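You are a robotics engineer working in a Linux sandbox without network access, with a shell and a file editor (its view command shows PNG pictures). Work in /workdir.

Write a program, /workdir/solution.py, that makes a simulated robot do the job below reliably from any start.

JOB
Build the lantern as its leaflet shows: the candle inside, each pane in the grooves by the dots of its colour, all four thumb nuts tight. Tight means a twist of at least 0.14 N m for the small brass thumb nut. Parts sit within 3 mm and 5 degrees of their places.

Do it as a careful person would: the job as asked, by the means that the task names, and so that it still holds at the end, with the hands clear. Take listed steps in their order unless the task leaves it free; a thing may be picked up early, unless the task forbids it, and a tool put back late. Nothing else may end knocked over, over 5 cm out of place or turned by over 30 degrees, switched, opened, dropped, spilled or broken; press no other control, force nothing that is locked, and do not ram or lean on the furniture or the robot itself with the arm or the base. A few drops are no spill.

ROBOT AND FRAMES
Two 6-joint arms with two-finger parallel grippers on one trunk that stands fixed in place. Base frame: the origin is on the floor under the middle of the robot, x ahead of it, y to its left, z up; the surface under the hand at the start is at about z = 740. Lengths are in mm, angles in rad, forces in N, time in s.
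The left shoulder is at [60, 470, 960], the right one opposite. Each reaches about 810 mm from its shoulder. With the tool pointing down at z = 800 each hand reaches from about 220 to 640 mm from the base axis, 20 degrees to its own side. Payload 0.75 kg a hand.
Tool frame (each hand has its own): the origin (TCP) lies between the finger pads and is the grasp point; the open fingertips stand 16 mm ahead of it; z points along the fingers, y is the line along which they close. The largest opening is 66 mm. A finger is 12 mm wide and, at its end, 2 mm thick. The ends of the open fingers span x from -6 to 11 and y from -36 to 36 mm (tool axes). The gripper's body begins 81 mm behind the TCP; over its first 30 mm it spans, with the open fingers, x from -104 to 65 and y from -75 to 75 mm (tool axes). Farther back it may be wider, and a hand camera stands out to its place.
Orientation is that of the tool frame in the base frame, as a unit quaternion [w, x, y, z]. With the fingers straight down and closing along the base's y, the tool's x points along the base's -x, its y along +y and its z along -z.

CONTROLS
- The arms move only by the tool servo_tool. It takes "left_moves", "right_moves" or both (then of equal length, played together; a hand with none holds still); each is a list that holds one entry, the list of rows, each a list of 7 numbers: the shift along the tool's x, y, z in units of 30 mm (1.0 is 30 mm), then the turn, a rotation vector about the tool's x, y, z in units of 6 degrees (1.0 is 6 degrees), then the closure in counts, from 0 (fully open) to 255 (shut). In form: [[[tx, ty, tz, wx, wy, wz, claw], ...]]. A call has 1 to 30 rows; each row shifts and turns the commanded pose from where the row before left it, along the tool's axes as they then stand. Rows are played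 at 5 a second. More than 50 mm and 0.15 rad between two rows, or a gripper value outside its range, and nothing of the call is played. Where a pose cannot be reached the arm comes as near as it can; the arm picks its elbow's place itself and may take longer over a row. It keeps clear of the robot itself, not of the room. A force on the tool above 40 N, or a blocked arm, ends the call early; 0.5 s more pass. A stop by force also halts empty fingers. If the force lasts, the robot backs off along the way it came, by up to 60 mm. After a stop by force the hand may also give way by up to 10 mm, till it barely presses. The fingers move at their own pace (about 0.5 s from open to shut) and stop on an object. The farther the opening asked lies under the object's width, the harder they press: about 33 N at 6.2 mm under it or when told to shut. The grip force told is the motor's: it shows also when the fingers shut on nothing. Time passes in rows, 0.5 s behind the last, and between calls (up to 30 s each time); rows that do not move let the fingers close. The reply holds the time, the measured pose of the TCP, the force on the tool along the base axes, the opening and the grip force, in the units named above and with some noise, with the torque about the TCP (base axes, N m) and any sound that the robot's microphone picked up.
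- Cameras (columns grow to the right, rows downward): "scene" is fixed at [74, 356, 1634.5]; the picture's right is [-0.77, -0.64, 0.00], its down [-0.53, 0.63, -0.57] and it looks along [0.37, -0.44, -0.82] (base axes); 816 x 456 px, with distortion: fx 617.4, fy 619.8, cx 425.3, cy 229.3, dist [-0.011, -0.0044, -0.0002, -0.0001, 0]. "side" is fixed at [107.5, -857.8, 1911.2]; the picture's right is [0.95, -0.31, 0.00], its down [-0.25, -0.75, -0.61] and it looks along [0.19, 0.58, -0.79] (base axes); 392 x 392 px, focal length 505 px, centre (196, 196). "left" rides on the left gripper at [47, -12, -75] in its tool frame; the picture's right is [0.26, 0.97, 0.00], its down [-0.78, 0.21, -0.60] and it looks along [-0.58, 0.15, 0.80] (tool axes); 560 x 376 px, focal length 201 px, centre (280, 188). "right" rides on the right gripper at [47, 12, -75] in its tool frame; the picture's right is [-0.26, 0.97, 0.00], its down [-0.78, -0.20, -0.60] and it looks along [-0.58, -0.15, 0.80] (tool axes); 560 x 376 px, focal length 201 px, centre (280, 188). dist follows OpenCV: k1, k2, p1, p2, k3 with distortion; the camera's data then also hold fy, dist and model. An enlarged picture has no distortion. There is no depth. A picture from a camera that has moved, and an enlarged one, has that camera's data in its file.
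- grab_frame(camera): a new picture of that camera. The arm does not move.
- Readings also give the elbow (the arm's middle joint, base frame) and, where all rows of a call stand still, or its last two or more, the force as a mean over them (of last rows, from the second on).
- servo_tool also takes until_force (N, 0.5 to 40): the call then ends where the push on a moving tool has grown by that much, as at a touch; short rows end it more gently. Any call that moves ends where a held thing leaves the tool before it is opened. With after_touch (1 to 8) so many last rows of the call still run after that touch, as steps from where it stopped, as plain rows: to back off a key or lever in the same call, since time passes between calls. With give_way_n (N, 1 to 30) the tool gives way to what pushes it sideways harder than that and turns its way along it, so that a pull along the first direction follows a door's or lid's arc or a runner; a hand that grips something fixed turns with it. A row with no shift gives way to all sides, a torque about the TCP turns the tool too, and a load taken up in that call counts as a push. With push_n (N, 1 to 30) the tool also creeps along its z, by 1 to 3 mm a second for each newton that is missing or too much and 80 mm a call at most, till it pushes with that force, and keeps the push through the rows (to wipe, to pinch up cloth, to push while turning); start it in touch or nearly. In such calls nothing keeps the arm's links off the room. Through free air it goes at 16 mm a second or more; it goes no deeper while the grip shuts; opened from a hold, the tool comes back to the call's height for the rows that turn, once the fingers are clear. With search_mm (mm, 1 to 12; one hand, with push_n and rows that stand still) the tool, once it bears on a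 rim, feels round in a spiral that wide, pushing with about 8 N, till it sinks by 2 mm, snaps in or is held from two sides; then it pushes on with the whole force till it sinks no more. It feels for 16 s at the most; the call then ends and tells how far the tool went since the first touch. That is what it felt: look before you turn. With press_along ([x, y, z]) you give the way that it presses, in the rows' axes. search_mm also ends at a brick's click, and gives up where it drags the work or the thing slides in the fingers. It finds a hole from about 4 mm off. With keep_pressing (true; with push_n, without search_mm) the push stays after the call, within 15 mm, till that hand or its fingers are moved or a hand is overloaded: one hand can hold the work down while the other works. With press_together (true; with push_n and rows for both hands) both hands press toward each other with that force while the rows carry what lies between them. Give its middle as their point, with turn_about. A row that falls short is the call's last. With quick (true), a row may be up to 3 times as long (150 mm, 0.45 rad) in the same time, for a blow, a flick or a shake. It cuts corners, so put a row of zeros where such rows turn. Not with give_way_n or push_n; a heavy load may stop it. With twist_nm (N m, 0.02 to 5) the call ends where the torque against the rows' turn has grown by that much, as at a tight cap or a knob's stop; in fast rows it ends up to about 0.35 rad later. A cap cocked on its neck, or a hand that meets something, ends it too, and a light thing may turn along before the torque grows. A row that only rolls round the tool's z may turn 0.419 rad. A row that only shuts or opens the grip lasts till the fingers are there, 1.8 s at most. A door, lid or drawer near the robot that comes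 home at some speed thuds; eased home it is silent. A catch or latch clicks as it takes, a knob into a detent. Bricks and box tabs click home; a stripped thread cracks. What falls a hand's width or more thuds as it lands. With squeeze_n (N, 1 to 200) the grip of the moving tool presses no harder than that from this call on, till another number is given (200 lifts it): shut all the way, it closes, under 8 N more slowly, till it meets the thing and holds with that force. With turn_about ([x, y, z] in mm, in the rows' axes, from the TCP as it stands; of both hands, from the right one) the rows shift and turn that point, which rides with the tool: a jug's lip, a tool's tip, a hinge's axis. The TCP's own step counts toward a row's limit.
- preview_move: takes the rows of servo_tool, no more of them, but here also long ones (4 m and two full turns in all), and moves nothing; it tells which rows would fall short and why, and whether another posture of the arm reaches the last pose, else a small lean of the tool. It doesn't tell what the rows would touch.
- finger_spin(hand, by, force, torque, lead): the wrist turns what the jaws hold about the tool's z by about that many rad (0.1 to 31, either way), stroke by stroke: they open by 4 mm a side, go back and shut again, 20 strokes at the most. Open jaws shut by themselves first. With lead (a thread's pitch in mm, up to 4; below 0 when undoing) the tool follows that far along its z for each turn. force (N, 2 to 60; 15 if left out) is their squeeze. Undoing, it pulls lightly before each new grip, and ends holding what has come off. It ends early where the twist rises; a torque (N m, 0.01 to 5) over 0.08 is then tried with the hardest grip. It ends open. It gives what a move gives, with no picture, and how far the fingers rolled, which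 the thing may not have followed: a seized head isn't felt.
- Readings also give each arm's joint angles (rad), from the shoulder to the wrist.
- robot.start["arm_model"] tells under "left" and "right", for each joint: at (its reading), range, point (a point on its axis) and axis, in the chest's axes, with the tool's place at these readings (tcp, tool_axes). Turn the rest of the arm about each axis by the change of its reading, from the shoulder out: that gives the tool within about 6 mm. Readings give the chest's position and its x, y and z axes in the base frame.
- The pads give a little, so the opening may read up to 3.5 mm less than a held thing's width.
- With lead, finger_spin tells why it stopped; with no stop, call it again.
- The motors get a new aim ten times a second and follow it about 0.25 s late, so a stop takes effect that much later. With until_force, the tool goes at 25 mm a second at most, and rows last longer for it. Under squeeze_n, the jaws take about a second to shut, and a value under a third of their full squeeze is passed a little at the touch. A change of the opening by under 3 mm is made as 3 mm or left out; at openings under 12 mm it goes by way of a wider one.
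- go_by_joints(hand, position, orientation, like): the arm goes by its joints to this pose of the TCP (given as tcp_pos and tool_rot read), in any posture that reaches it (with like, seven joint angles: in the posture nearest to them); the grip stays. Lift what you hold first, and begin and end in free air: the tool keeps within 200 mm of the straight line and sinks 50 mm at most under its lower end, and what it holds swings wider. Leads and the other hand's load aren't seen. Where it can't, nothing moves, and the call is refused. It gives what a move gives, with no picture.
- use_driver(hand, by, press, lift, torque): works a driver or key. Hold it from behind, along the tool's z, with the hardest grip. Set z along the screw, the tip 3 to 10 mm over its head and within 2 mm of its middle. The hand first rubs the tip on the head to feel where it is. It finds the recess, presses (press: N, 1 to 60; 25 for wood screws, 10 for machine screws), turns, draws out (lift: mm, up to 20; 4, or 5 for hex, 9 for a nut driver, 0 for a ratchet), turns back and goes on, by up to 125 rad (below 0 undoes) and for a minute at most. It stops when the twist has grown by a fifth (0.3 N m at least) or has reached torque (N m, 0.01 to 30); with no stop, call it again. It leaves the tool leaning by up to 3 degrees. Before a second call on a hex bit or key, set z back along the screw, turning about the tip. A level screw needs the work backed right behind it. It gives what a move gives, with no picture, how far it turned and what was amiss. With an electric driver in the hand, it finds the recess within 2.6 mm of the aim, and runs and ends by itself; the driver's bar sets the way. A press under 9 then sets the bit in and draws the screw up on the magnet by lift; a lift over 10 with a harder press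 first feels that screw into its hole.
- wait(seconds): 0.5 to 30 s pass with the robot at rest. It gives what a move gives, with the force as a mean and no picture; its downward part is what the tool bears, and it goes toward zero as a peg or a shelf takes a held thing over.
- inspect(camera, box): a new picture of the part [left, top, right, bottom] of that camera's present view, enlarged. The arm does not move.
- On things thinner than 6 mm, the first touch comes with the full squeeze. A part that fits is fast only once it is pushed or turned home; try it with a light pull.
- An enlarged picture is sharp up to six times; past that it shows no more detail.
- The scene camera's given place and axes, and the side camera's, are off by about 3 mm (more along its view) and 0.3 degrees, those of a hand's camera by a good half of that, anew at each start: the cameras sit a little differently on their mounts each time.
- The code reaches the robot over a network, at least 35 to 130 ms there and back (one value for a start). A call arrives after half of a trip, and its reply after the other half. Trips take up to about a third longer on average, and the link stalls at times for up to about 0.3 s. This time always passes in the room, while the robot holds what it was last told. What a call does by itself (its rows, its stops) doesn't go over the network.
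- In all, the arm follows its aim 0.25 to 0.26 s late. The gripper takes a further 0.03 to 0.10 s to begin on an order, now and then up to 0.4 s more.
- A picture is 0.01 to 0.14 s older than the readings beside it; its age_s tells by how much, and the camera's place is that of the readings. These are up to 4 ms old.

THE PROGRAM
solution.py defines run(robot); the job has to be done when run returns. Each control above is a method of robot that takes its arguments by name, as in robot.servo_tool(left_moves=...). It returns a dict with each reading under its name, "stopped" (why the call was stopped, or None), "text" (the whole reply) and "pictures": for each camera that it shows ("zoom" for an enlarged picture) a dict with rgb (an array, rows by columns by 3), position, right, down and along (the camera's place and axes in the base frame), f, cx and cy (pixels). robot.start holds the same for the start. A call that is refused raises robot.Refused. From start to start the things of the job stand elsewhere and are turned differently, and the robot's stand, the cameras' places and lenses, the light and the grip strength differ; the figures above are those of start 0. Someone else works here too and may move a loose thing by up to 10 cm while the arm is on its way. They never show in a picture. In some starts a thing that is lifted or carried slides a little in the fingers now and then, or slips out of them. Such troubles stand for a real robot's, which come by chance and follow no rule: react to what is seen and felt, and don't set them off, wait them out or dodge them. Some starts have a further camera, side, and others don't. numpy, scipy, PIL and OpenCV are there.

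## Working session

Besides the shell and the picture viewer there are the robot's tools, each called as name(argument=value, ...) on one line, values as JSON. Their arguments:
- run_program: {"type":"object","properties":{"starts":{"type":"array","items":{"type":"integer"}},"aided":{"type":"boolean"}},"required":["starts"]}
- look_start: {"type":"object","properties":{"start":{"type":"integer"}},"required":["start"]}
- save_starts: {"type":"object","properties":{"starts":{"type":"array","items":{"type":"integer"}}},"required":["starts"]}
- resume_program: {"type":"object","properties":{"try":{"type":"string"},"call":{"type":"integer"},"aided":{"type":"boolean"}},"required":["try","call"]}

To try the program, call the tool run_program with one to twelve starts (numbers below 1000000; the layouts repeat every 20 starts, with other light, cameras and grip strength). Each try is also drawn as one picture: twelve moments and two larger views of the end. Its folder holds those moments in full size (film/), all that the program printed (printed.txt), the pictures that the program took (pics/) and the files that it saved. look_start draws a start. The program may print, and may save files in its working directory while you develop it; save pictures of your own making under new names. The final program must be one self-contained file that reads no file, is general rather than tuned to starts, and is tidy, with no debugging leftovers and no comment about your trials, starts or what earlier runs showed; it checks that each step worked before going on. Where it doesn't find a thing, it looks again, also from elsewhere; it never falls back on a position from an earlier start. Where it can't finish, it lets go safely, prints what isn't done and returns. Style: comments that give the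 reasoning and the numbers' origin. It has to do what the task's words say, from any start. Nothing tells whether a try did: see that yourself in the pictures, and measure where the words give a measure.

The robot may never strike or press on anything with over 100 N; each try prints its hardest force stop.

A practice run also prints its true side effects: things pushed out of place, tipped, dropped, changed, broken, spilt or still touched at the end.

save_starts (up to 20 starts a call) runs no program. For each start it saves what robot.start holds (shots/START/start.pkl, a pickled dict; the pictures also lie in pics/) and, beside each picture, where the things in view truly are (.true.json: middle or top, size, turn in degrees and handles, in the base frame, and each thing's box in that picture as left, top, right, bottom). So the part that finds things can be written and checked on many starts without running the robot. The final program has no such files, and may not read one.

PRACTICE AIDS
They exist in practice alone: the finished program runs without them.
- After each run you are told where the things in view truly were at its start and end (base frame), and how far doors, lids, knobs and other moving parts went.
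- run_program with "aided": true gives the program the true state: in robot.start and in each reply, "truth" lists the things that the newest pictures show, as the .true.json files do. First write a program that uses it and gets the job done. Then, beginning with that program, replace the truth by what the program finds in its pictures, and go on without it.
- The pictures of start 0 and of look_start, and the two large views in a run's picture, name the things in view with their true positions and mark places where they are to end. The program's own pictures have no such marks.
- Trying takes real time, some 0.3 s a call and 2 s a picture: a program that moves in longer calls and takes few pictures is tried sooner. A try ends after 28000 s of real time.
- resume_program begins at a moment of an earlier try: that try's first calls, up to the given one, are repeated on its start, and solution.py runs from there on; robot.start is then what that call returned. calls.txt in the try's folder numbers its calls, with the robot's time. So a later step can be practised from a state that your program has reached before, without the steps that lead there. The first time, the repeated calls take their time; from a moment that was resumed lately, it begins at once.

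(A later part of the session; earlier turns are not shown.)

```bash
cd /workdir && cat src/p5_bench.py src/p6_plan.py
```

```text
# ----------------------------------------------------------------------------
# The bench: where things are, and how the hands get round them
# ----------------------------------------------------------------------------

class Thing:
    """A part with its pose as last seen; while a hand has it, held is its pose in the tool's frame."""

    def __init__(self, kind, pose):
        self.kind, self.pose = kind, pose
        self.held = None
        self.fitted = False

    @property
    def place(self):
        return self.pose[:3, 3]


def distances(points, obstacles):
    """From each point to the nearest obstacle."""
    return np.min([solid.distance(apply(inverse(pose), points)) for solid, pose in obstacles], axis=0)


def clearance(parts, obstacles):
    """The narrowest gap between two lists of (solid, pose), counted up to 40 mm."""
    middles = np.array([apply(pose, solid.middle) for solid, pose in parts]).reshape(-1, 3)
    radii, gap = np.array([solid.radius for solid, _ in parts]), 40.0
    for obstacle in obstacles:
        for k in np.flatnonzero(distances(middles, [obstacle]) - radii < gap):
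            gap = min(gap, gap_between(*parts[k], *obstacle))
    return gap


def gripper_at(tool, opening):
    return [(solid, tool) for solid in PALM] + fingers_at(tool, opening)


def solids_at(kind, pose):
    return [(solid, pose) for solid in kind.solids]


def lowest(parts):
    return min(apply(pose, solid.points)[:, 2].min() for solid, pose in parts)


class Bench:
    def __init__(self, robot):
        self.robot = robot
        self.left, self.right = self.arms = Arm(robot, "left"), Arm(robot, "right")
        self.things = []
        self.holders = []

    def other(self, arm):
        return self.left if arm is self.right else self.right

    def all_of(self, kind):
        return [thing for thing in self.things if thing.kind is kind]

    @property
    def base(self):
        return self.all_of(BASE)[0]

    @property
    def roof(self):
        return self.all_of(ROOF)[0]

    def obstacles(self, but=()):
        solids = list(self.holders)
        for thing in self.things:
            if thing not in but and thing.held is None:
                solids += solids_at(thing.kind, thing.pose)
        return solids

    def hand_at(self, arm, tool):
        """The gripper and its load."""
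        load = solids_at(arm.thing.kind, tool @ arm.thing.held) if arm.thing else []
        return gripper_at(tool, arm.width) + load

    # --- getting about ---

    def rest_pose(self, arm, bend=1):
        """Out of the way in front of the shoulder; with the wrist bent up, the fingers point ahead."""
        if bend > 0:
            return frame((290, arm.sign * 420, 1020), tool_axes(-arm.sign * 0.3))
        return frame((470, arm.sign * 290, 1030), tool_axes(-arm.sign * 0.4, 1.36))

    def park(self, arm):
        bend = np.sign(arm.q[4])
        self.travel(arm, self.rest_pose(arm, bend), bend)

    def route(self, arm, goal, bend):
        """Up, across and down, as low as is clear by 15 mm, else where it is clearest; None if there is no way.

        Nothing on the table overhangs, so only the other hand can be in the way of the upright legs.
        """
        other = self.other(arm)
        other_hand, ways = self.hand_at(other, other.pose), []
        obstacles = self.obstacles() + other_hand
        for top in np.arange(min(arm.pose[2, 3], goal[2, 3]), 1160, 20):
            up, down = (arm.column(pose, UP * max(top - pose[2, 3], 0), bend) for pose in (arm.pose, goal))
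            if not (up and down):
                continue
            gap = min(clearance(self.hand_at(arm, arm.pose_at(q)), other_hand) for q in up + down)
            for q in up[-1:] + arm.swing(up[-1], down[-1], 100):
                if gap > 7:
                    hand = self.hand_at(arm, arm.pose_at(q))
                    gap = min(gap, lowest(hand) - TABLE - 5, clearance(hand, obstacles))
            if gap > 7:
                ways.append((gap, up[1:] + arm.swing(up[-1], down[-1]) + down[-2::-1] + down[:1]))
            if gap > 15:
                break
        return max(ways, key=lambda way: way[0], default=(0, None))[1]

    def travel(self, arm, goal, bend=1):
        if np.sign(arm.q[4]) != bend:
            self.park(arm)
            arm.go_by_joints(arm.angles_for(self.rest_pose(arm, bend), bend))
        path = self.route(arm, goal, bend)
        if path is None:
            raise Trouble(f"the {arm.side} hand has no free way to {goal[:3, 3].round()}")
        arm.follow(path)

    def lookout(self, arm, target, height=1110, heading=0.0, back=40):
        """Take the camera to the given height, as nearly over the target as the arm gets.

        The fingers leave a band from -7 to 31 degrees off the tool's axis free; the target goes in its middle.
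        """
        ahead = about_z(heading)[:, 0]
        eye = np.array([*(target - back * ahead)[:2], height])
        for _ in range(20):
            axes = tool_axes(heading, np.arctan2((target - eye) @ ahead, height - target[2]) - 0.21)
            pose = frame(eye - axes @ arm.mount[:3, 3], axes)
            if (arm.angles_for(pose, 1, 590) is not None
                    and clearance(self.hand_at(arm, pose), self.obstacles()) > 25):
                return self.travel(arm, pose)
            eye -= 20 * unit((eye - arm.shoulder) * FLAT)
        raise Trouble(f"the {arm.side} hand can't get a view of {target.round()}")

    # --- finding things ---

    def measure(self, arm, kind, guess, half=14):
        """Enlarge the picture round a standing part: its pose, or None if it isn't there.

        The colour cues find it roughly, unless the camera looks from as low as the part itself.
        """
        view = arm.look(np.vstack([apply(guess, kind.shape) + half * shift for shift in circle(1, 0, 4)]), 1.05)
        rough = guess
        if view.camera[2, 3] > apply(guess, kind.shape)[:, 2].max() + 30:
            yaws = yaw_of(guess) + np.arange(-2, 3) * 0.05 if kind.period > 2 else None
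            score, rough = spot(kind, view, guess[:3, 3], half, yaws)[0]
            if score < kind.score:
                return None
        if kind.dots is not None:
            found = fit_dots(view, rough, kind.dots, least=15)
            return found and upright(*found[0][:2, 3], kind.level, yaw_of(found[0]))
        others = [(solid, pose) for solid, pose in self.obstacles()
                  if solid not in kind.solids or norm(pose[:2, 3] - rough[:2, 3]) > 25]
        if kind.holder:
            others.append((kind.holder, rough))
        # A post's cues tell little of its turn, and its place only within about 10 mm.
        turns, spread = ((0, 0.52, -0.52), (6, 6, 0.3, 0, 0, 0.18)) if kind is POST else \
            ((0,), (3, 3, 0.3, 0, 0, 0.05 * bool(kind.period)))
        pose, share = max((fit_outline(view, rough @ upright(0, 0, 0, yaw), kind, spread, others=others)
                           for yaw in turns), key=lambda fit: fit[1])
        return upright(*pose[:2, 3], kind.level, yaw_of(pose)) if share > kind.share else None

    def look_again(self, arm, thing):
        """Measure a standing part anew; tells how far it was from where it was thought to be."""
        before = thing.pose
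        pose = self.measure(arm, thing.kind, before)
        if pose is None:
            self.things.remove(thing)
            raise Trouble(f"the {thing.kind.name} isn't at {thing.place[:2].round()} any more")
        turned = wrapped(yaw_of(pose) - yaw_of(before), thing.kind.period or 1e-9)
        thing.pose = upright(*pose[:3, 3], yaw_of(before) + turned)
        return norm(thing.place - before[:3, 3])

    def confirm(self, arm, thing):
        """Look at a new find from closer by. Patterns on the floor shift with the viewpoint and drop out."""
        for heading in (0.0, -arm.sign * 0.7):
            self.lookout(arm, thing.place + UP * 30, 1035, heading, back=50)
            pose = self.measure(arm, thing.kind, thing.pose)
            if pose is not None and norm(pose[:3, 3] - thing.place) < 9:
                thing.pose = pose
                self.holders += [(thing.kind.holder, pose)] * bool(thing.kind.holder)
                return
        self.things.remove(thing)

    def search(self, arm, target, kinds, half=150):
        """From where the hand is, add the parts of these kinds that are missing and stand round the target."""
        view = arm.look(target + corners((-half, -half * 1.3, 0), (half, half * 1.3, 0)), 0.8)
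        known = len(self.things)
        for kind in kinds:
            if len(self.all_of(kind)) == kind.count:
                continue
            middle = np.r_[target[:2], kind.level]
            if kind is LEAFLET:
                score, pose = spot(kind, view, middle, half, np.arange(-0.5, 0.5, 0.03))[0]
                self.things += [Thing(kind, pose)] * (score > kind.score)
                continue
            for score, guess in spot(kind, view, middle, half, count=kind.count + 1):
                if (score > kind.score and len(self.all_of(kind)) < kind.count and self.is_new(kind, guess)
                        and view.sees(apply(guess, [kind.shape.mean(axis=0)]), self.obstacles())[0]):
                    pose = self.measure(arm, kind, guess)
                    if pose is not None and self.is_new(kind, pose):
                        self.things.append(Thing(kind, pose))
        for thing in sorted(self.things[known:], key=lambda thing: thing.place[1]):
            if thing.kind is not LEAFLET:
                self.confirm(arm, thing)

    def is_new(self, kind, pose):
        return all(norm((thing.place - pose[:3, 3])[:2]) > max(kind.width, 15) for thing in self.all_of(kind))

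    def missing(self):
        return [kind for kind in KINDS if len(self.all_of(kind)) < kind.count]

    def survey(self):
        """Look over the table round the base till every part is known, a second time from other sides."""
        middle = self.base.place * FLAT + UP * (TABLE + 30)
        for heading, shift, back in ((0, 0, 60), (0.5, 110, 140)):
            for arm, sideways in ((self.right, (-140, -360)), (self.left, (80, 300))):
                rows = [(y, x) for k, y in enumerate(sideways) for x in (-110, 20, 150)[::1 - 2 * k]]
                for y, x in rows:
                    if self.missing():
                        target = middle + (x, y + arm.sign * shift, 0)
                        # The hand stays this side of the base, as the leaflet stands behind it.
                        self.lookout(arm, target, heading=-arm.sign * heading, back=max(back, x + 20))
                        self.search(arm, target, KINDS)
                self.park(arm)
            if not self.missing():
                return
        raise Trouble("not found: " + ", ".join(kind.name for kind in self.missing()))


# ----------------------------------------------------------------------------
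# Planning: grips, free spots, and where the lantern is built
# ----------------------------------------------------------------------------

FINGER_ROOM = 7.0       # beside a part, for each open finger
TILTS = (0.2, -0.2, 0.4, -0.4, 0.6, -0.6)
# The nuts are turned, and all parts are set in, with the fingers straight down. With a post
# held over a rod the wrist is 210 mm above the shoulder, which leaves this much reach.
WORK_REACH = 556.0
PARTING = 85.0          # how far the left hand draws back after a hand-over, to be clear of the right one
LANTERN = block(66, 66, -22, 142)
BASE_RIM = four_ways(np.linspace((66, -66, -17), (66, 66, -17), 18))


def backed(tool, distance):
    return tool @ frame(-UP * distance)


def hover_distance(kind):
    """How far back from its grip the fingertips clear a part by 20 mm."""
    top = max(solid.points[:, 2].max() for solid in kind.solids)
    return top - kind.hold[0] - kind.hold[1] + 16 + 20


def grips(arm, kind, pose, tilts, obstacles, at=None, bend=1):
    """Clear grips on a standing part, as (tilt, tool), the easiest first.

    The tool tilts only about the line on which the fingers close, so the pads stay upright.
    at is another point to grip: how far off the middle, the way the fingers point, and how high.
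    """
    lead, height = at or (0, kind.hold[0])
    hover, tight = hover_distance(kind), []
    headings = yaw_of(pose) + np.arange(0, 6.2, kind.period if kind.holder else np.pi / 8)
    for tilt in tilts:
        grip = backed(frame((lead * np.sign(tilt), 0, height), tool_axes(0, tilt)), kind.hold[1])
        # A tilted fingertip comes down on its corner.
        grip = raised(grip, max(TABLE + 2.2 - pose[2, 3] - lowest(fingers_at(grip, 0)), 0))
        found = []
        for heading in headings:
            tool = upright(*pose[:3, 3], heading) @ grip
            q = arm.angles_for(tool, bend, 594)
            if q is not None and bend * q[4] > 0.4 and is_smooth([q, arm.angles_for(backed(tool, hover), bend, 602)]):
                found.append((0.3 * abs(q[5]) + abs(q[3]), tool))
        for _, tool in sorted(found, key=lambda option: option[0]):
            gap = clearance([part for back in (0, hover / 2, hover)
                             for part in gripper_at(backed(tool, back), kind.width + 2 * FINGER_ROOM)], obstacles)
            if gap > 9:
                yield tilt, tool
            elif gap > 3.5:
                tight.append((gap, tilt, tool))
    for _, tilt, tool in sorted(tight, key=lambda option: -option[0]):
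        yield tilt, tool


def towed(pose, rod, step):
    """The base after one of its rods is pulled a short way.

    It swings in behind the rod like a trailer; its friction acts about 75 mm from its middle.
    """
    lever = pose[:3, :3] @ rod
    yaw = yaw_of(pose) + (lever[0] * step[1] - lever[1] * step[0]) / (lever @ lever + 75 ** 2)
    return upright(*(pose[:3, 3] + lever + step - about_z(yaw) @ rod), yaw)


class Planner(Bench):
    table = None

    def note_table(self):
        """The leaflet stands square on the table, so the rectangle round the things is sure to be table."""
        square = self.all_of(LEAFLET)[0].pose
        points = np.vstack([apply(inverse(square) @ pose, solid.points)
                            for solid, pose in self.obstacles(self.all_of(LEAFLET))])
        self.table = [(Solid(corners(points.min(axis=0) - UP * 99, points.max(axis=0))), square)]

    def farthest_rod(self, pose):
        return norm((apply(pose, RODS) - self.right.shoulder)[:, :2]).max()

    def small_things(self):
        return [thing for thing in self.things if thing.kind in (NUT, CANDLE) and not thing.fitted]

    def tows_from(self, start, stuck, steps=None):
        """Pulls that end on a good stand, or after so many steps of 10 mm: [(cost, rod, the base's poses)].

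        On a good stand the right hand reaches all rods, and there is room for
        the gripper's rail at the small parts that are stuck in narrow places.
        Short pulls are best, and such as keep on the table, clear of the roof and the holders.
        """
        def good(pose):
            return (self.farthest_rod(pose) < WORK_REACH - 8
                    and all(norm(apply(pose, BASE_RIM) - thing.place).min() > 90 for thing in stuck))

        movable = [thing for thing in self.small_things() if thing not in stuck]
        fixed, plans = self.obstacles([self.base, *movable]), []
        ways = bearing(self.right.shoulder - start[:3, 3]) + np.radians(np.arange(-80, 61, 10))
        for rod, way, curve in itertools.product(RODS, ways, [0] if steps else [0, -0.05, 0.05]):
            if unit(start[:3, :3] @ rod) @ about_z(way)[:, 0] < 0.3:
                continue
            poses = [start]
            while len(poses) <= (steps or 27) and (len(poses) < 3 or not good(poses[-1])):
                poses.append(towed(poses[-1], rod, 10 * about_z(way + curve * len(poses))[:, 0]))
            if steps or good(poses[-1]):
                rim = np.vstack([apply(pose, BASE_RIM) for pose in poses[2:]])
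                gap, overhang = distances(rim, fixed).min(), distances(rim, self.table).max()
                in_way = sum(norm(rim - thing.place).min() < 32 for thing in movable)
                cost = 10 * len(poses) + 25 * in_way + 10 * max(22 - gap, 0) + 8 * max(overhang, 0)
                plans += [(cost + 200 * abs(curve), rod, poses)] * int(gap > 3 and overhang < 30)
        return sorted(plans, key=lambda plan: plan[0])

    def plan_tow(self, stuck):
        """One pull, or two where no single one is roomy: [(rod, the base's poses)]."""
        plans = [(cost, [pull]) for cost, *pull in self.tows_from(self.base.pose, stuck)[:1]]
        if not plans or plans[0][0] > 450:
            for _, rod, poses in self.tows_from(self.base.pose, stuck, steps=5)[:12]:
                plans += [(cost + 120, [(rod, poses), pull]) for cost, *pull in self.tows_from(poses[-1], stuck)[:1]]
        if not plans:
            raise Trouble("there is no room to draw the base within reach")
        return min(plans, key=lambda plan: plan[0])[1]

    def carries(self, thing):
        """The arms and tilts with which a small part can be taken as things stand now."""
        return [(arm, tilt) for tilt in (0, *TILTS) for arm in (self.right, self.left)
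                if any(grips(arm, thing.kind, thing.pose, [tilt], self.obstacles([thing])))]

    def ways_to_grip(self):
        """From the handiest on: only with the first can a part be set into the lantern."""
        return (self.right, [0]), (self.right, TILTS), (self.left, (0, *TILTS))

    def obstacles_by_then(self, thing, stand):
        """What will stand round a small part when its turn comes, with the base on the given stand."""
        if thing.kind is CANDLE:
            return self.obstacles([thing, self.base]) + solids_at(BASE, stand)
        gone = [other for other in self.things if other is thing or other.kind not in (NUT, LEAFLET)]
        return self.obstacles(gone) + [(LANTERN, stand)]

    def handiness(self, thing, stand):
        """How many of the ways to grip will fail for a small part."""
        obstacles = self.obstacles_by_then(thing, stand)
        works = (any(grips(arm, thing.kind, thing.pose, tilts, obstacles)) for arm, tilts in self.ways_to_grip())
        return next((k for k, does in enumerate(works) if does), 3)

    def plan_ferry(self, thing, stand, keep_free=(), ways=3):
        """How to carry a small part to a free spot: (arm, the tilt of its grip, the spot).

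        The spot is the handiest that one carry gets it to, among so many ways to grip.
        """
        kind, now, later = thing.kind, self.obstacles([thing]), self.obstacles_by_then(thing, stand)
        grid = np.array([(x, y, TABLE + 5) for x in range(220, 620, 16) for y in range(-620, 300, 16)])
        room = distances(grid, [*now, *keep_free, *later]) - kind.width / 2
        usable = (room > 14) & (distances(grid * FLAT + UP * (TABLE - 50), self.table) < -kind.width / 2)
        cost = norm(grid - self.right.shoulder) - 6 * np.minimum(room, 40)
        spots = [upright(x, y, TABLE) for x, y, _ in grid[usable][np.argsort(cost[usable])]]
        carries = self.carries(thing)
        for (taker, tilts), spot in itertools.product(self.ways_to_grip()[:ways], spots):
            carry = next((c for c in carries if any(grips(c[0], kind, spot, [c[1]], now))), None)
            if carry and any(grips(taker, kind, spot, tilts, later)):
                return *carry, spot
        raise Trouble(f"the {kind.name} can't be carried to a free spot")

    def plan_hand_over(self, pane):
        """Where the left hand holds a pane out to the right one: (the left tool, the right tool in the pane's frame).

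        It is over the table, as low and as upright as is clear, and well inside the reach of both.
        """
        options, hover = [], hover_distance(pane.kind)
        # The camera's end of the right gripper is the shorter, so that one faces the left gripper.
        facing = np.sign(inverse(pane.held)[0, 2])
        grip = frame((8 * facing, 0, pane.kind.hold[0]), tool_axes((1 - facing) * np.pi / 2))
        for x, y, z in itertools.product(range(280, 480, 30), range(-100, 130, 40), (890, 940, 1000)):
            if distances(np.array([x, y, TABLE - 50]), self.table) > -45:
                continue
            outward = bearing((x, y) - self.right.shoulder[:2])
            for tilt, spin in itertools.product((0, 0.25, 0.5), np.arange(-2.6, 2.7, 0.37)):
                taker = frame((x, y, z), tool_axes(outward, tilt) @ about_z(spin))
                giver = taker @ inverse(grip) @ inverse(pane.held)
                q = self.left.angles_for(giver, -1, 575)
                if (q is not None and q[4] < -0.5 and is_smooth([q, self.left.angles_for(backed(giver, PARTING), -1)])
                        and is_smooth([self.right.angles_for(backed(taker, back), 1, 585) for back in (0, hover)])):
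                    options.append((z + 100 * tilt + 30 * abs(q[3]), giver, taker))
        obstacles = self.obstacles()
        for _, giver, taker in sorted(options, key=lambda option: option[0]):
            parts = [part for tool in (giver, backed(giver, PARTING), taker) for part in gripper_at(tool, 17)]
            parts += solids_at(pane.kind, giver @ pane.held)
            if lowest(parts) > TABLE + 25 and clearance(parts, obstacles) > 22:
                return giver, grip
        raise Trouble("there is no room to hand a pane over")
```

```bash
cd /workdir && cat src/p7_hands.py
```

```text
# ----------------------------------------------------------------------------
# Handling: taking, carrying, handing over and setting in
# ----------------------------------------------------------------------------

# The pads fix a part sideways; along them it may shift and swing.
PLAY_IN_HAND = np.array([2.5, 0.4, 2.5, 0.012, 0.05, 0.012])
WRIST_TURN = 2.85       # to either side, just inside the last joint's range
WRIST_FRICTION = 0.025  # N m, as read while that joint turns freely


def centred(held, kind):
    """A pose in the tool's frame, after the closing fingers have pushed the part to their middle."""
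    return frame((0, -apply(held, UP * kind.hold[0])[1], 0)) @ held


class Hands(Planner):
    # --- looking ---

    def note_base(self, pose):
        """The base has been seen at this pose; what is fitted to it goes along."""
        change = upright(*pose[:2, 3], BASE_TOP, yaw_of(pose)) @ inverse(self.base.pose)
        for thing in self.things:
            if thing.fitted or thing is self.base:
                thing.pose = change @ thing.pose

    def look_at_base(self, arm):
        """Measure the base anew. Returns its pose just as this camera sees it, the arm's errors included."""
        view = arm.look(apply(self.base.pose, RODS * 1.4), 1.15)
        found = fit_dots(view, self.base.pose, BASE_DOTS) or sight_base(view, self.base.pose, 40)
        if not found:
            raise Trouble("the base's dots don't show")
        self.note_base(found[0])
        return found[0]

    def look_at_roof(self, arm):
        """The same by the dots of the fitted roof, which hides the base from above."""
        pose = self.roof.pose
        view = arm.look(apply(pose, RODS * 1.1), 1.15)
        found = fit_dots(view, pose, ROOF_DOTS, least=10) or fit_dots(
            view, spot(ROOF, view, pose[:3, 3], 30, yaw_of(pose) + np.arange(-7, 8) * 0.05)[0][1], ROOF_DOTS, least=10)
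        if not found:
            raise Trouble("the roof's dots don't show")
        base = found[0] @ inverse(pose) @ self.base.pose
        self.note_base(base)
        return base

    def visit_base(self, arm):
        """Measure the base from over a corner, where two rows of its dots show even with the panes in."""
        heading = 0.45 + wrapped(yaw_of(self.base.pose) + np.pi / 4 - 0.45, np.pi / 2)
        self.lookout(arm, self.base.place + UP * 40, 1050, heading, back=150)
        if not self.roof.fitted:
            return self.look_at_base(arm)
        # The roof has a millimetre of play on the rods, so the two are measured apart.
        roof = self.look_at_roof(arm) @ inverse(self.base.pose) @ self.roof.pose
        if abs(roof[2, 3] - ROOF_TOP) > 2 or lean_of(roof) > 0.025:
            raise Trouble("the roof doesn't lie flat on the posts")
        base = self.look_at_base(arm)
        self.roof.pose = upright(*roof[:2, 3], ROOF_TOP, yaw_of(roof))
        return base

    def look_at_load(self, arm):
        """Measure how the part sits in the fingers."""
        thing, kind = arm.thing, arm.thing.kind
        view = arm.look(apply(arm.pose @ thing.held, kind.shape), 1.25 + 12 / kind.width * (kind is NUT))
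        guess = view.tool @ thing.held
        if kind.dots is not None:
            found = fit_dots(view, guess, kind.dots, least=10)
            if found:
                thing.held = inverse(view.tool) @ found[0]
                return
        # The outline of a squat, round part says too little of its lean.
        play = PLAY_IN_HAND * ([1, 1, 1, 1, 1, 1] if kind.period else [1, 1, 1, 0.02, 0.02, 0])
        for slack in (1, 2.5):
            pose, share = fit_outline(view, guess, kind, play * slack, backed(view.tool, -kind.hold[1]))
            if share > 0.4:
                thing.held = inverse(view.tool) @ pose
                return
        raise Trouble(f"the {kind.name} doesn't show in the {arm.side} hand")

    def look_at_offer(self, pane, grip):
        """Measure with the right hand's camera where the left hand holds a pane."""
        guess = self.left.pose @ pane.held
        view = self.right.look(apply(guess, pane.kind.shape), 1.3)
        pane.pose, share = fit_outline(view, guess, pane.kind, (2, 2, 1, 0.008, 0.008, 0.015),
                                       guess @ grip, gripper_at(self.left.pose, self.left.width))
        if share < 0.4:
            raise Trouble(f"the right hand doesn't see the {pane.kind.name} held out to it")

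    # --- taking and putting down ---

    def close_on(self, arm, thing, tool):
        """From a pose straight behind the grip, go in and shut the fingers."""
        kind = thing.kind
        arm.move(backed(tool, 2), 70)
        arm.trim(tool, UP * kind.hold[1], across=1.2, height=1.0, lean_deg=1.0, yaw_deg=1.2 if kind.holder else 9)
        arm.set_fingers(0)
        if not -4 < arm.width - kind.width < 2:
            width = arm.width
            self.let_go(arm, kind)
            raise Trouble(f"the fingers shut to {width:.0f} mm on the {kind.name}")
        if not kind.period:     # a round part takes its turn from the tool
            thing.pose = upright(*thing.place, bearing(tool[:3, 1]) - np.pi / 2)
        thing.held = centred(inverse(arm.pose) @ thing.pose, kind)
        arm.thing = thing

    def let_go(self, arm, kind, back=None):
        arm.set_fingers(kind.width + 2 * FINGER_ROOM)
        arm.thing = None
        self.rise(arm, back or hover_distance(kind), arm.pose[:3, 2])

    def rise(self, arm, distance, against=-UP):
        """Draw straight back, and inwards where the arm is too short for that."""
        path = arm.column(arm.pose, -distance * against, np.sign(arm.q[4]), 18)
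        arm.follow(path and path + path[-1:])
        if not arm.aim_known:
            arm.go_by_joints(arm.q)

    def take(self, arm, thing, tilts, at=None, bend=1):
        """Pick up a standing part."""
        kind = thing.kind
        arm.set_fingers(kind.width + 2 * FINGER_ROOM)
        for _ in range(3):
            grip = next(grips(arm, kind, thing.pose, tilts, self.obstacles([thing]), at, bend), None)
            if grip is None:
                raise Trouble(f"the {arm.side} hand has no clear grip on the {kind.name}")
            on_part = inverse(thing.pose) @ grip[1]
            self.travel(arm, backed(grip[1], hover_distance(kind)), bend)
            if self.look_again(arm, thing) < 3:
                break
        self.close_on(arm, thing, thing.pose @ on_part)
        self.rise(arm, 40)
        self.look_at_load(arm)

    def height_over(self, arm, seated):
        return (arm.pose @ arm.thing.held)[2, 3] - seated[2, 3]

    def stand_on(self, arm, seated):
        """Lower the held part in small steps till the arm stays behind: something bears it then.

        A step is 6 mrad at the shoulder, which makes the push 7 to 20 N. Tells how high the part stands.
        """
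        step = 0.006 * norm((arm.pose[:3, 3] - arm.shoulder)[:2])
        sent = height = self.height_over(arm, seated)
        while height - sent < 1.3 * step:
            if height < -4.5:
                raise Trouble(f"nothing bears the {arm.thing.kind.name} at {seated[:2, 3].round()}")
            sent -= step
            arm.move(raised(seated, sent) @ inverse(arm.thing.held), learn=False)
            height = self.height_over(arm, seated)
        arm.relax()
        return height

    def put_down(self, arm, tool):
        """Stand the held part on the table under the given grip."""
        thing = arm.thing
        self.travel(arm, raised(tool, 20))
        self.look_at_load(arm)
        pose = tool @ thing.held
        pose = upright(*pose[:2, 3], thing.kind.level, yaw_of(pose))
        arm.move(raised(pose, 2) @ inverse(thing.held), 40)
        self.stand_on(arm, pose)
        thing.pose, thing.held = pose, None
        self.let_go(arm, thing.kind)
        self.look_again(arm, thing)

    def ferry(self, thing, stand, keep_free=(), ways=3):
        arm, tilt, spot = self.plan_ferry(thing, stand, keep_free, ways)
        self.use(arm)
        self.take(arm, thing, [tilt])
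        self.put_down(arm, next(grips(arm, thing.kind, spot, [tilt], self.obstacles()))[1])

    def use(self, arm):
        """Make room for a hand by parking the other one."""
        other = self.other(arm)
        if norm((other.pose - self.rest_pose(other, np.sign(other.q[4])))[:3, 3]) > 60:
            self.park(other)

    def hand_over(self, pane):
        """The right hand takes a pane by its top edge from the left one, which holds it by a side."""
        left, right, kind = self.left, self.right, pane.kind
        giver, grip = self.plan_hand_over(pane)
        self.travel(left, giver, -1)
        self.look_at_load(left)
        right.set_fingers(kind.width + 2 * FINGER_ROOM)
        self.travel(right, backed(left.pose @ pane.held @ grip, hover_distance(kind)))
        self.look_at_offer(pane, grip)
        self.close_on(right, pane, pane.pose @ grip)
        self.let_go(left, kind, PARTING)
        self.look_at_load(right)

    # --- the base ---

    def tow(self, rod, poses):
        """Slide the base along the given poses by a rod. It is held low, so that the base doesn't tip."""
        arm, (height, ahead) = self.right, BASE.hold
        points = [apply(pose, rod + UP * height) for pose in poses]
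        obstacles, options = self.obstacles([self.base]), []
        for tilt, swerve in itertools.product((0.4, 0.55, 0.7), np.arange(-6, 7) * 0.2):
            axes = tool_axes(bearing(points[0] - points[-1]) + swerve, tilt)
            tools = [backed(frame(point, axes), ahead) for point in points]
            stops = [(backed(tools[0], 45), poses[0]), *zip(tools[::3], poses[::3]),
                     (tools[-1], poses[-1]), (backed(tools[-1], 45), poses[-1])]
            if is_smooth([arm.angles_for(tool, 1) for tool, _ in stops]):
                gap = min(clearance([(solid, tool) for solid in PALM], obstacles + solids_at(BASE, pose))
                          for tool, pose in stops)
                options.append((min(gap, 18) - 5 * abs(swerve), gap, tools))
        _, gap, tools = max(options, key=lambda option: option[0], default=(0, 0, None))
        if gap < 4:
            raise Trouble("the right hand has no clear grip on the base")
        self.use(arm)
        self.visit_base(arm)
        if norm(self.base.place - poses[0][:3, 3]) > 3:
            return
        arm.set_fingers(BASE.width + 2 * FINGER_ROOM + 6)
        self.travel(arm, backed(tools[0], 45))
        arm.move(tools[0], 60)
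        arm.trim(tools[0], across=2, height=3, lean_deg=2, yaw_deg=9)
        arm.set_fingers(0)
        # The arm gives about 6 mm under the pull, so it is sent that much farther.
        tools.append(frame(6 * unit(points[-1] - points[-2])) @ tools[-1])
        arm.follow([arm.angles_for(tool, 1) for tool in tools[1:] + tools[-1:]], learn=False)
        arm.relax()
        self.base.pose = frame(arm.pose[:3, 3] * FLAT - tools[-2][:3, 3] * FLAT) @ poses[-1]
        self.let_go(arm, BASE, 45)
        self.visit_base(arm)

    # --- setting in ---

    def places_for(self, arm, places, entry):
        """Of the poses in the base's frame that are all right for the held part, the one that suits the arm best."""
        thing, options = arm.thing, []
        for place in places:
            tool = self.base.pose @ place @ inverse(thing.held)
            path = [arm.angles_for(raised(tool, height), 1, 603) for height in (entry + 10, entry / 2, 0)]
            if is_smooth(path):
                gap = clearance(gripper_at(tool, thing.kind.width + 2 * FINGER_ROOM), self.obstacles())
                options.append((abs(path[0][5]) + 2 * abs(path[0][3]) + max(12 - gap, 0), place))
        if not options:
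            raise Trouble(f"the {thing.kind.name}'s place is out of reach")
        return min(options, key=lambda option: option[0])[1]

    def shoulder_step(self, arm, distance):
        """The turn of the shoulder alone that lowers the hand by about a distance."""
        return np.eye(6)[1] * distance / norm((arm.pose[:3, 3] - arm.shoulder)[:2])

    def aim(self, arm, place, entry, locate, **tolerances):
        """Hold the part just over its entry, such that the shoulder alone takes it in.

        Joints that aren't moved stay put by their friction, so that last bit
        of the way is exact. Returns the part's seated pose as the camera sees it.
        """
        thing = arm.thing
        for turn_number in range(4):
            seated = locate(arm) @ place
            self.look_at_load(arm)
            tip = thing.held[:3, 3]
            q = arm.angles_for(raised(seated, entry) @ inverse(thing.held), 1, 604)
            if q is None:
                raise Trouble(f"the {thing.kind.name}'s place is out of reach")
            goal, before = arm.pose_at(q - self.shoulder_step(arm, 7)), arm.q
            if norm(goal[:3, 3] - arm.pose[:3, 3]) > 8:
                arm.move(raised(goal, 2), 50)
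            if arm.trim(goal, tip, **tolerances) and norm(arm.q - before) < 0.02 + 0.02 * turn_number:
                break
        return seated

    def enter(self, arm, place, entry, locate, floor=0.0, **tolerances):
        """Bring the held part over its place and start it in, no lower than the floor. Returns its seated pose."""
        thing = arm.thing
        self.travel(arm, raised(self.base.pose @ place, entry + 16) @ inverse(thing.held))
        for _ in range(4):
            seated = self.aim(arm, place, entry, locate, **tolerances)
            step = self.shoulder_step(arm, self.height_over(arm, seated) - max(entry - 8, floor - 2))
            arm.follow([arm.q + step * share for share in (0.1, 0.4, 0.7, 1, 1)], learn=False)
            if self.height_over(arm, seated) < max(entry - 3.5, floor + 1.5):
                return seated
            self.rise(arm, 14)
        raise Trouble(f"the {thing.kind.name} won't go in")

    def set_in(self, arm, places, entry, locate, **tolerances):
        """Lower the held part into the lantern till it stands, and let go."""
        thing = arm.thing
        place = self.places_for(arm, places, entry)
        seated = self.enter(arm, place, entry, locate, **tolerances)
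        home = seated @ inverse(thing.held)
        if entry > 30:
            arm.move(raised(home, 12), 55, learn=False)
            arm.trim(raised(home, 12), across=1.5, height=4, lean_deg=1.2, yaw_deg=1.5, tries=4)
        if self.height_over(arm, seated) > 3:
            arm.move(raised(home, 1), 30, learn=False)
        height = self.stand_on(arm, seated)
        thing.pose, thing.held, thing.fitted = self.base.pose @ place, None, True
        self.let_go(arm, thing.kind)
        return height


    # --- the nuts ---

    def grip_nut_anew(self, arm, nut):
        """Let go of a nut on its rod, turn the wrist back, and take it again in the middle of the pads."""
        arm.set_fingers(NUT.width + 12)
        arm.roll(-WRIST_TURN - arm.aim[5])
        view = arm.look(apply(nut.pose, NUT.shape), 2)
        nut.pose, share = fit_outline(view, nut.pose, NUT, (2, 2, 0.7, 0, 0, 0))
        if share < 0.4:
            raise Trouble("the nut doesn't show on its rod")
        # The fingertips stay 2.5 mm over the roof, so that the knurled rim ends up between the pads.
        goal = frame((*nut.place[:2], ROOF_TOP + 18.5), tool_axes(bearing(arm.pose[:3, 1]) - np.pi / 2))
        if norm(goal[:3, 3] - arm.pose[:3, 3]) > 2:
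            arm.trim(goal, across=0.8, height=1.0, lean_deg=1.5, yaw_deg=9)
            arm.relax()
        arm.set_fingers(0)
        if arm.width < NUT.width - 3:
            raise Trouble("the fingers missed the nut on its rod")

    def twist(self, arm):
        """Turn the nut on in small steps, till the pads slip; tells the torque that it then holds."""
        readings = []
        for _ in range(5):
            arm.roll(0.1)
            readings.append(-arm.pose[:3, 2] @ arm.reply[arm.side + "_ft_torque"])
        return np.mean(readings[2:]) - WRIST_FRICTION

    def screw_down(self, arm, nut):
        """Run a nut down in strokes of the wrist, and tighten it as hard as the fingers can. Tells the torque."""
        torque = 0.0
        for _ in range(14):
            before = arm.q[5]
            stiff = arm.roll(WRIST_TURN - arm.aim[5], twist_nm=0.08)
            nut.pose[2, 3] = max(nut.place[2] - PITCH * (arm.q[5] - before) / (2 * np.pi), ROOF_TOP)
            self.grip_nut_anew(arm, nut)
            if stiff and nut.place[2] < ROOF_TOP + 1.5:
                for _ in range(3):
                    torque = self.twist(arm)
                    if torque > TIGHT * 1.15:
                        return torque
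                    self.grip_nut_anew(arm, nut)
                if torque > TIGHT:
                    return torque
        raise Trouble(f"a nut holds only {torque:.2f} N m")
```

```bash
cd /workdir && cat src/p8_job.py src/dev.py src/e6.py fk.py tp.py
```

```text
# ----------------------------------------------------------------------------
# The job
# ----------------------------------------------------------------------------

class Job(Hands):
    def __init__(self, robot):
        super().__init__(robot)
        self.sightings, self.stands = [], []

    def note_sighting(self, arm, view, pose):
        self.sightings.append((arm, view.q, inverse(view.camera) @ pose, len(self.stands) - 1))

    def find_base(self):
        """Look along the table with either hand till a closer look confirms the base's dots."""
        for x, out in ((330, 120), (260, 250), (380, 330)):
            for arm in (self.right, self.left):
                arm.swing_to(arm.angles_for(frame((x, arm.sign * out, 1030), tool_axes(0, 0.25)), 1))
                middle = np.array([x + 110, arm.sign * (out - 110), BASE_TOP])
                view = arm.look(middle + corners((-130, -260, 0), (130, 260, 0)), 1.0)
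                guess = spot(BASE, view, middle, 240)[0][1]
                view = arm.look(apply(guess, RODS * 1.4), 1.4)
                found = sight_base(view, guess, 20)
                if found:
                    self.stands = [upright(*found[0][:2, 3], BASE_TOP, yaw_of(found[0]))]
                    self.note_sighting(arm, view, found[0])
                    return
                self.park(arm)
        raise Trouble("the lantern's base wasn't found")

    def calibrate(self):
        for arm in self.arms:
            arm.go_by_joints(arm.angles_for(self.rest_pose(arm), 1))
        self.find_base()
        first = self.sightings[0][0]
        for arm in sorted(self.arms, key=lambda arm: arm is not first):
            seen, poses = 0, calibration_poses(arm, self.stands[0], 7)
            for q in poses:
                arm.swing_to(q)
                view = arm.look(apply(self.stands[0], RODS * 1.4), 1.15 if seen > 1 else 1.6)
                found = sight_base(view, self.stands[0]) if seen > 1 else None
                found = found or sight_base(view, self.stands[0], 50)
                if found:
                    seen += 1
                    self.note_sighting(arm, view, found[0])
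                    self.stands = calibrate(self.arms, self.sightings, self.stands)
                elif len(poses) < 11:
                    poses.append(q)
            self.park(arm)
        self.things.append(Thing(BASE, self.stands[0]))

    def draw_base_near(self):
        """Slide the base to where the right hand reaches all of it, after clearing its way."""
        for _ in range(6):
            stuck = [thing for thing in self.small_things() if not self.carries(thing)]
            stand, pulls = self.base.pose, []
            if self.farthest_rod(stand) > WORK_REACH or any(self.handiness(t, stand) == 3 for t in stuck):
                pulls = self.plan_tow(stuck)
                stand = pulls[-1][1][-1]
            swept = [(BASE.solids[0], pose) for _, poses in pulls for pose in poses[:1:-3]]
            for thing in self.small_things():
                if thing not in stuck and (clearance(solids_at(thing.kind, thing.pose), swept) < 12
                                           or self.handiness(thing, stand) == 3):
                    self.ferry(thing, stand, swept)
            if not pulls:
                return
            self.tow(*pulls[0])
        raise Trouble("the base couldn't be drawn within reach")

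    def take_small(self, kind):
        """Get a nut or the candle into the right hand, fingers straight down."""
        stand = self.base.pose
        thing = min((t for t in self.small_things() if t.kind is kind), key=lambda t: self.handiness(t, stand))
        while ways := self.handiness(thing, stand):
            self.ferry(thing, stand, ways=ways)
        self.use(self.right)
        self.take(self.right, thing, [0])
        return thing

    def square_places(self, point):
        return [upright(*point, k * np.pi / 2) for k in range(4)]

    def free_rod(self, kind):
        """The farthest rod that has no part of this kind yet."""
        free = [rod for rod in RODS if all(norm((thing.place - apply(self.base.pose, rod))[:2]) > 20
                                           for thing in self.all_of(kind) if thing.fitted)]
        return max(free, key=lambda rod: norm(apply(self.base.pose, rod) - self.right.shoulder))

    def set_candle(self):
        self.take_small(CANDLE)
        # The gripper passes between the rods only square to them.
        return self.set_in(self.right, self.square_places(-UP * POCKET), POCKET - 1, self.look_at_base,
                           across=0.9, lean_deg=1.5, yaw_deg=3)

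    def set_post(self):
        rod = self.free_rod(POST)
        post = min((p for p in self.all_of(POST) if not p.fitted), key=lambda p: norm(p.place - self.right.shoulder))
        self.use(self.right)
        self.take(self.right, post, (0, 0.12, 0.25))
        return self.set_in(self.right, self.square_places(rod - UP * POCKET), ROD_TOP - 2 - BASE_TOP + POCKET,
                           self.look_at_base, across=0.9, lean_deg=0.8, yaw_deg=1.5)

    def set_pane(self, colour):
        kind = PANES[colour]
        pane = self.all_of(kind)[0]
        # By the edge nearest the robot, with the fingers almost level and the wrist bent up.
        by_side = ((1.2, 1.36, 1.05), (-33, 66), -1)
        if any(grips(self.left, kind, pane.pose, by_side[0], self.obstacles([pane]), *by_side[1:])):
            self.use(self.left)
            self.take(self.left, pane, *by_side)
            self.hand_over(pane)
        else:
            self.use(self.right)
            self.take(self.right, pane, (0, 0.3, 0.5, 0.65), (20, kind.hold[0]))
        self.use(self.right)
        side = upright(0, 0, 0, SIDE_COLOURS.index(colour) * np.pi / 2)
        places = [side @ upright(47, 0, 0, yaw) for yaw in (np.pi / 2, -np.pi / 2)]
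        return self.set_in(self.right, places, POST_TOP - 2 - BASE_TOP, self.look_at_base,
                           across=0.8, lean_deg=0.8, yaw_deg=0.8)

    def set_roof(self):
        arm = self.right
        self.use(arm)
        self.visit_base(arm)
        self.take(arm, self.roof, (0,))
        return self.set_in(arm, self.square_places(UP * (ROOF_TOP - BASE_TOP)), ROD_TOP - 2 - POST_TOP,
                           lambda arm: self.base.pose, across=0.7, lean_deg=0.7, yaw_deg=0.6)

    def set_nut(self):
        arm, rod = self.right, self.free_rod(NUT)
        self.use(arm)
        self.visit_base(arm)
        nut = self.take_small(NUT)
        # The camera is over the roof then, beside the knob.
        places = [upright(*rod[:2], ROOF_TOP - BASE_TOP, bearing(rod) + yaw) for yaw in (1.2, -1.2)]
        entry = ROD_TOP - 1 - ROOF_TOP
        seated = self.enter(arm, self.places_for(arm, places, entry), entry, self.look_at_roof, NUT_START,
                            across=0.6, lean_deg=1.0, yaw_deg=9)
        arm.relax()
        nut.pose, nut.held, nut.fitted, arm.thing = upright(*raised(seated, NUT_START)[:3, 3]), None, True, None
        torque = self.screw_down(arm, nut)
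        self.let_go(arm, NUT)
        return torque

# ---- dev only ----
import pickle, time, traceback
np.set_printoptions(precision=2, suppress=True, linewidth=220)
LOG=[]; TAG=['']; NOTE=open('note.txt','w'); ROB=[None]; CALLS=[0]
def note(*a): print(f'[{CALLS[0]}|{len(LOG)-1}]',*a,file=NOTE,flush=True)
_look=Arm.look
def look_logged(self,*a,**k):
    v=_look(self,*a,**k); d=dict(v.__dict__); d['rgb']=cv2.imencode('.png',d['rgb'])[1]
    LOG.append(dict(tag=TAG[0],view=d,mount=self.mount,clock=self.reply['clock'],call=CALLS[0])); return v
Arm.look=look_logged
_spot,_fo,_fd=spot,fit_outline,fit_dots
def spot(kind,view,middle,half,*a,**k):
    r=_spot(kind,view,middle,half,*a,**k)
    if r[0][0]>.1: LOG[-1].setdefault('spots',[]).append((kind.name,half,r))
    return r
def fit_outline(view,pose,kind,spread,pivot=None,others=()):
    r=_fo(view,pose,kind,spread,pivot,others); LOG[-1].setdefault('fits',[]).append((kind.name,pose,spread,pivot,r)); return r
def fit_dots(view,pose,dots,*a,**k):
    r=_fd(view,pose,dots,*a,**k); LOG[-1].setdefault('dots',[]).append((len(dots),pose,r)); return r
class Counting:
    def __init__(s,r): s.r=r; s.start=r.start; s.Refused=r.Refused; s.truth={}
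    def __getattr__(s,n):
        f=getattr(s.r,n)
        def g(**k):
            CALLS[0]+=1; r=f(**k)
            if r.get('truth'): s.truth=r['truth']
            odd=[l for l in r['text'].split('\n') if not l.startswith(('left_','right_','chest','clock','right joints allow','left joints allow'))]
            if odd and n not in('inspect','grab_frame'): note('!!',n,odd)
            return r
        return g
def dump(b,**k):
    pickle.dump(dict(log=LOG,errors={a.side:a.errors for a in b.arms},stands=b.stands,truth=b.robot.start.get('truth'),things=[(t.kind.name,t.pose) for t in b.things],**k),open('log.pkl','wb'))
def rel(P): return np.r_[P[:3,3],np.degrees(turn_vector(P))].round(1)
KN={k.name:k for k in KINDS+[BASE]}
def checkpoint(b,name):
    st=dict(call=CALLS[0],things=[(t.kind.name,t.pose,t.held,t.fitted) for t in b.things],holders=[([k.name for k in KINDS if k.holder is h][0],p) for h,p in b.holders],
        table=b.table and (b.table[0][0].points,b.table[0][1]),stands=b.stands,arms=[dict({k:v for k,v in a.__dict__.items() if k not in('robot','reply','thing')},thing=a.thing and b.things.index(a.thing)) for a in b.arms],
        pics={s:dict(b.robot.start['pictures'][s],rgb=None) for s in('left','right')})
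    pickle.dump(st,open(f'ck_{name}.pkl','wb')); note('== checkpoint',name,'clock',max(a.reply['clock'] for a in b.arms))
def restore(robot,st):
    b=Job.__new__(Job); r=b.robot=Counting(robot); CALLS[0]=st['call']; now=r.start
    r.start=dict(now,pictures={s:dict(p,rgb=np.zeros((376,560,3),np.uint8)) for s,p in st['pics'].items()})
    b.things=[]
    for n,p,h,f in st['things']: t=Thing(KN[n],p); t.held,t.fitted=h,f; b.things.append(t)
    b.holders=[(KN[n].holder,p) for n,p in st['holders']]; b.stands=st['stands']; b.sightings=[]
    b.table=st['table'] and [(Solid(corners(st['table'][0].min(0),st['table'][0].max(0))),st['table'][1])]
    b.arms=[]
    for d in st['arms']:
        a=Arm.__new__(Arm); a.__dict__.update(d); a.robot=r; a.thing=None if d['thing'] is None else b.things[d['thing']]; a.reply={'clock':0}; a.aim_known=d.get('aim_known',True); b.arms.append(a)
    b.left,b.right=b.arms
    return b
def traced(cls,name,show):
    f=getattr(cls,name)
    def g(self,*a,**k):
        r=f(self,*a,**k); note(name,show(self,r,*a,**k)); return r
    setattr(cls,name,g)
def last_share():
    l=LOG[-1]; return [round(float(f[-1][1]),2) for f in l.get('fits',[])]+[d[-1] and len(d[-1][1]) for d in l.get('dots',[])]
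traced(Bench,'look_again',lambda s,r,arm,t:f'{t.kind.name} {t.place[:2].round(1)} moved {r:.1f} {last_share()}')
traced(Hands,'look_at_base',lambda s,r,arm:f'{rel(r)} {last_share()}')
def upr(h): return np.degrees(np.arctan2(h[:2,2],-h[2,2])).round(1)
traced(Hands,'look_at_load',lambda s,r,arm:f'{arm.thing.kind.name} at {apply(arm.thing.held,UP*arm.thing.kind.hold[0]).round(1)} foot {arm.thing.held[:3,3].round(1)} lean {upr(arm.thing.held)} w {arm.width} {last_share()}')
_trim=Arm.trim
def trim_logged(s,goal,tip=(0,0,0),**k):
    c=CALLS[0]; f=lambda:(s.miss(goal,tip)*[1,1,1,57,57,57]).round(1); m=f(); r=_trim(s,goal,tip,**k); note('trim',m,'->',f(),CALLS[0]-c,r); return r
Arm.trim=trim_logged
traced(Hands,'height_over',lambda s,r,arm,seated:f'{r:.1f} off {rel(inverse(seated)@arm.pose@arm.thing.held)} F {arm.reply[arm.side+"_ft_force"]}')
traced(Hands,'look_at_roof',lambda s,r,arm:f'{rel(r)} {last_share()}')
traced(Hands,'twist',lambda s,r,arm:f'{r:.3f} w {arm.width} grip {arm.reply["right_grip_force"]}')
traced(Hands,'grip_nut_anew',lambda s,r,arm,nut:f'{nut.place.round(1)} in hand {apply(inverse(arm.pose),nut.place).round(1)} w {arm.width} {last_share()}')
traced(Planner,'plan_ferry',lambda s,r,t,*a,**k:f'{t.kind.name} {t.place[:2].round()} {r[0].side} {r[1]} {r[2][:2,3]}')
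traced(Planner,'plan_tow',lambda s,r,*a:[(rod,rel(p[-1])[[0,1,5]]) for rod,p in r])
traced(Planner,'plan_hand_over',lambda s,r,p:f'{rel(r[0]@p.held)} {rel(r[1])}')
def stages(b,steps):
    try:
        for name,f in steps:
            TAG[0]=name; r=f(); note(name,'->',r); checkpoint(b,name)
        print('all done')
    except Exception as e:
        print(TAG[0],repr(e)); traceback.print_exc(file=NOTE); NOTE.flush()
    finally: dump(b)
def all_steps(b):
    return [('cal',b.calibrate),('survey',lambda:(b.survey(),b.note_table())),('tow',b.draw_base_near),('candle',b.set_candle),*[(f'post{k}',b.set_post) for k in range(4)],
      *[(c,lambda c=c:b.set_pane(c)) for c in('green','blue','yellow','red')],('roof',b.set_roof),*[(f'nut{k}',b.set_nut) for k in range(4)]]
def run(robot):
    if robot.start['clock']>1:
        b=restore(robot,pickle.loads(base64.b64decode(STATE))); steps=all_steps(b); steps=steps[[n for n,_ in steps].index(AFTER)+1:]
        for a in b.arms:
            if a.side+'_tcp_pos' in robot.start: a.read(robot.start)
    else: b=Job(Counting(robot)); steps=all_steps(b)
    stages(b,steps[:globals().get('COUNT',99) if robot.start['clock']>1 else 99])
"""kinematic dry run of the whole job on the true layouts"""
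from tp import *
import ld, traceback
B=[None]; WORST={}; STAGE=['']; TIME=[0]
def check(arm,path):
    b=B[0]; other=b.other(arm)
    for q in path[::2]+path[-1:]:
        tool=arm.pose_at(q); skip=[t for t in b.things if norm((t.place-tool[:3,3])[:2])<(75 if t.kind is BASE and STAGE[0]=='tow' else 22)]
        g=clearance([(s,tool) for s in PALM],b.obstacles()+gripper_at(other.pose,other.width)); g=min(g,clearance(fingers_at(tool,arm.width),b.obstacles(skip+[t for t in b.things if t.kind.name.endswith('pane') or t.kind is ROOF])))
        if STAGE[0]!='towing' and g<WORST.get(STAGE[0],(3,))[0]: WORST[STAGE[0]]=(round(float(g)),arm.side[0],tool[:3,3].round().tolist())
def follow(s,path,learn=True,**k):
    if path is None or any(q is None for q in path): raise Trouble('no path')
    check(s,path); s.q=path[-1].copy(); TIME[0]+=len(path)/5+.6
def trim(s,goal,*a,**k):
    q=s.angles_for(goal,None,605); assert q is not None,'trim'; s.q=q; TIME[0]+=3; return True
def fingers(s,o,squeeze=200):
    s.opening=o; s.width=o or min(B[0].things,key=lambda t:norm(t.place-s.pose[:3,3]) if t.kind is not BASE else 999).kind.width if o or s.next is None else s.next.width
def gbj(s,q): s.aim_known=True; s.q=q.copy(); TIME[0]+=3
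Arm.follow,Arm.trim,Arm.set_fingers,Arm.go_by_joints,Arm.relax,Arm.next=follow,trim,fingers,gbj,lambda s:None,None
Arm.look=lambda s,*a,**k:None
class FJ(Job):
    def look_again(s,arm,t,*a): return 0
    def look_at_base(s,arm,*a): return s.base.pose
    look_at_roof=look_at_base
    def look_at_load(s,arm): pass
    def look_at_offer(s,pane,*a): pane.pose=s.left.pose@pane.held
    def check_seat(s,*a): pass
    def stand_on(s,arm,seated): arm.move(seated@inverse(arm.thing.held)); return 0
    def close_on(s,arm,t,tool): arm.next=t.kind; super().close_on(arm,t,tool)
    def tow(s,rod,poses):
        STAGE[0]='towing'; s.right.next=BASE; super().tow(rod,poses); STAGE[0]='tow'
    def screw_down(s,arm,nut): arm.move(frame((*nut.place[:2],ROOF_TOP+18.5),arm.pose[:3,:3]))
    def ferry(s,t,*a,**k): COUNT[0]+=1; super().ferry(t,*a,**k)
COUNT=[0]
def dry(n,edit=None):
    b=B[0]=world(n,FJ); WORST.clear(); TIME[0]=0; COUNT[0]=0; t0=time.time()
    if edit: edit(b)
    for a in b.arms: a.q=a.angles_for(b.rest_pose(a),1)
    steps=[('tow',b.draw_base_near),('candle',b.set_candle),*[(f'post{k}',b.set_post) for k in range(4)],*[(c,lambda c=c:b.set_pane(c)) for c in('green','blue','yellow','red')],('roof',b.set_roof),*[(f'nut{k}',b.set_nut) for k in range(4)]]
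    msg='ok'
    try:
        for name,f in steps: STAGE[0]=name; f()
    except Exception as e: msg=f'!! {STAGE[0]} {e!r} '+' '.join(f.name for f in traceback.extract_tb(e.__traceback__)[2:])
    print(n,msg,f'ferries {COUNT[0]} sim {TIME[0]:.0f} cpu {time.time()-t0:.0f}',WORST,flush=True); return b
if __name__=='__main__':
    for n in map(int,sys.argv[1:]): dry(n)
from ld import *
import time
class Fake:
    def __init__(s,n): s.start=pickle.load(open(f'/workdir/shots/{n}/start.pkl','rb'))
def add(b,k,p):
    b.things.append(Thing(k,p)); b.holders+=[(k.holder,p)]*bool(k.holder)
def world(n,cls=None):
    b=(cls or Planner)(Fake(n)); L=layout(n)
    for k,ps in L.items():
        for p in ps: add(b,k,p)
    front=min(apply(p,s.points)[:,0].min() for s,p in b.obstacles())
    add(b,LEAFLET,upright(max(front+275,max(t.place[0] for t in b.all_of(POST))+50),L[BASE][0][1,3],TABLE)); 
    b.note_table(); return b
if __name__=='__main__':
  for n in map(int,sys.argv[1:]) if sys.argv[1:] else range(20):
    b=world(n); t0=time.time(); s=f'{n} '
    def ferry(t,*a,**k):
        global s
        arm,tilt,sp=b.plan_ferry(t,*a,**k); s+=f' {t.kind.name[0]}{arm.side[0]}{tilt:.1f}>{sp[0,3]:.0f},{sp[1,3]:.0f}'; t.pose=sp
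    def handy(t):
        while (h:=b.handiness(t,b.base.pose)): ferry(t,b.base.pose,ways=h)
    try:
        poses=[b.base.pose]; swept=[]
        stuck=[t for t in b.small_things() if not b.carries(t)]
        if stuck or b.farthest_rod(b.base.pose)>WORK_REACH:
            for rod,poses in b.plan_tow(stuck):
                rim=np.vstack([apply(p,BASE_RIM) for p in poses[2:]]); gap=distances(rim,b.obstacles([b.base,*b.small_things()])).min(); over=distances(rim,b.table).max()
                s+=f'tow {10*len(poses)-10} to {poses[-1][:2,3].round()} turn {np.degrees(wrapped(yaw_of(poses[-1])-yaw_of(poses[0]))):.0f} gap {gap:.0f} over {over:.0f} |'
                swept+=[(BASE.solids[0],p) for p in poses[:1:-3]]
        for t in b.small_things():
            if clearance(swept,solids_at(t.kind,t.pose))<12 or t not in stuck and b.handiness(t,poses[-1])==3: ferry(t,poses[-1],swept)
        b.base.pose=poses[-1]; s+=' |'
        c=b.all_of(CANDLE)[0]; handy(c)
        b.things.remove(c); s+=' P'
        for p in sorted(b.all_of(POST),key=lambda p:p.place[1]):
            g=next(grips(b.right,POST,p.pose,[0,.12,.25],b.obstacles([p])),None); s+=' '+(str(g[0]) if g else 'X'); b.things.remove(p)
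        b.holders.append((LANTERN,b.base.pose))
        r=b.all_of(ROOF)[0]; s+=' R'+('ok' if any(grips(b.right,ROOF,r.pose,[0],b.obstacles([r]))) else 'X'); b.things.remove(r)
        for k in PANES.values(): b.things.remove(b.all_of(k)[0])
        while b.all_of(NUT):
            c=min(b.all_of(NUT),key=lambda t:b.handiness(t,b.base.pose)); handy(c); b.things.remove(c)
    except Trouble as e: s+=' !!'+str(e)
    print(s,f'({time.time()-t0:.0f}s)',flush=True)
```

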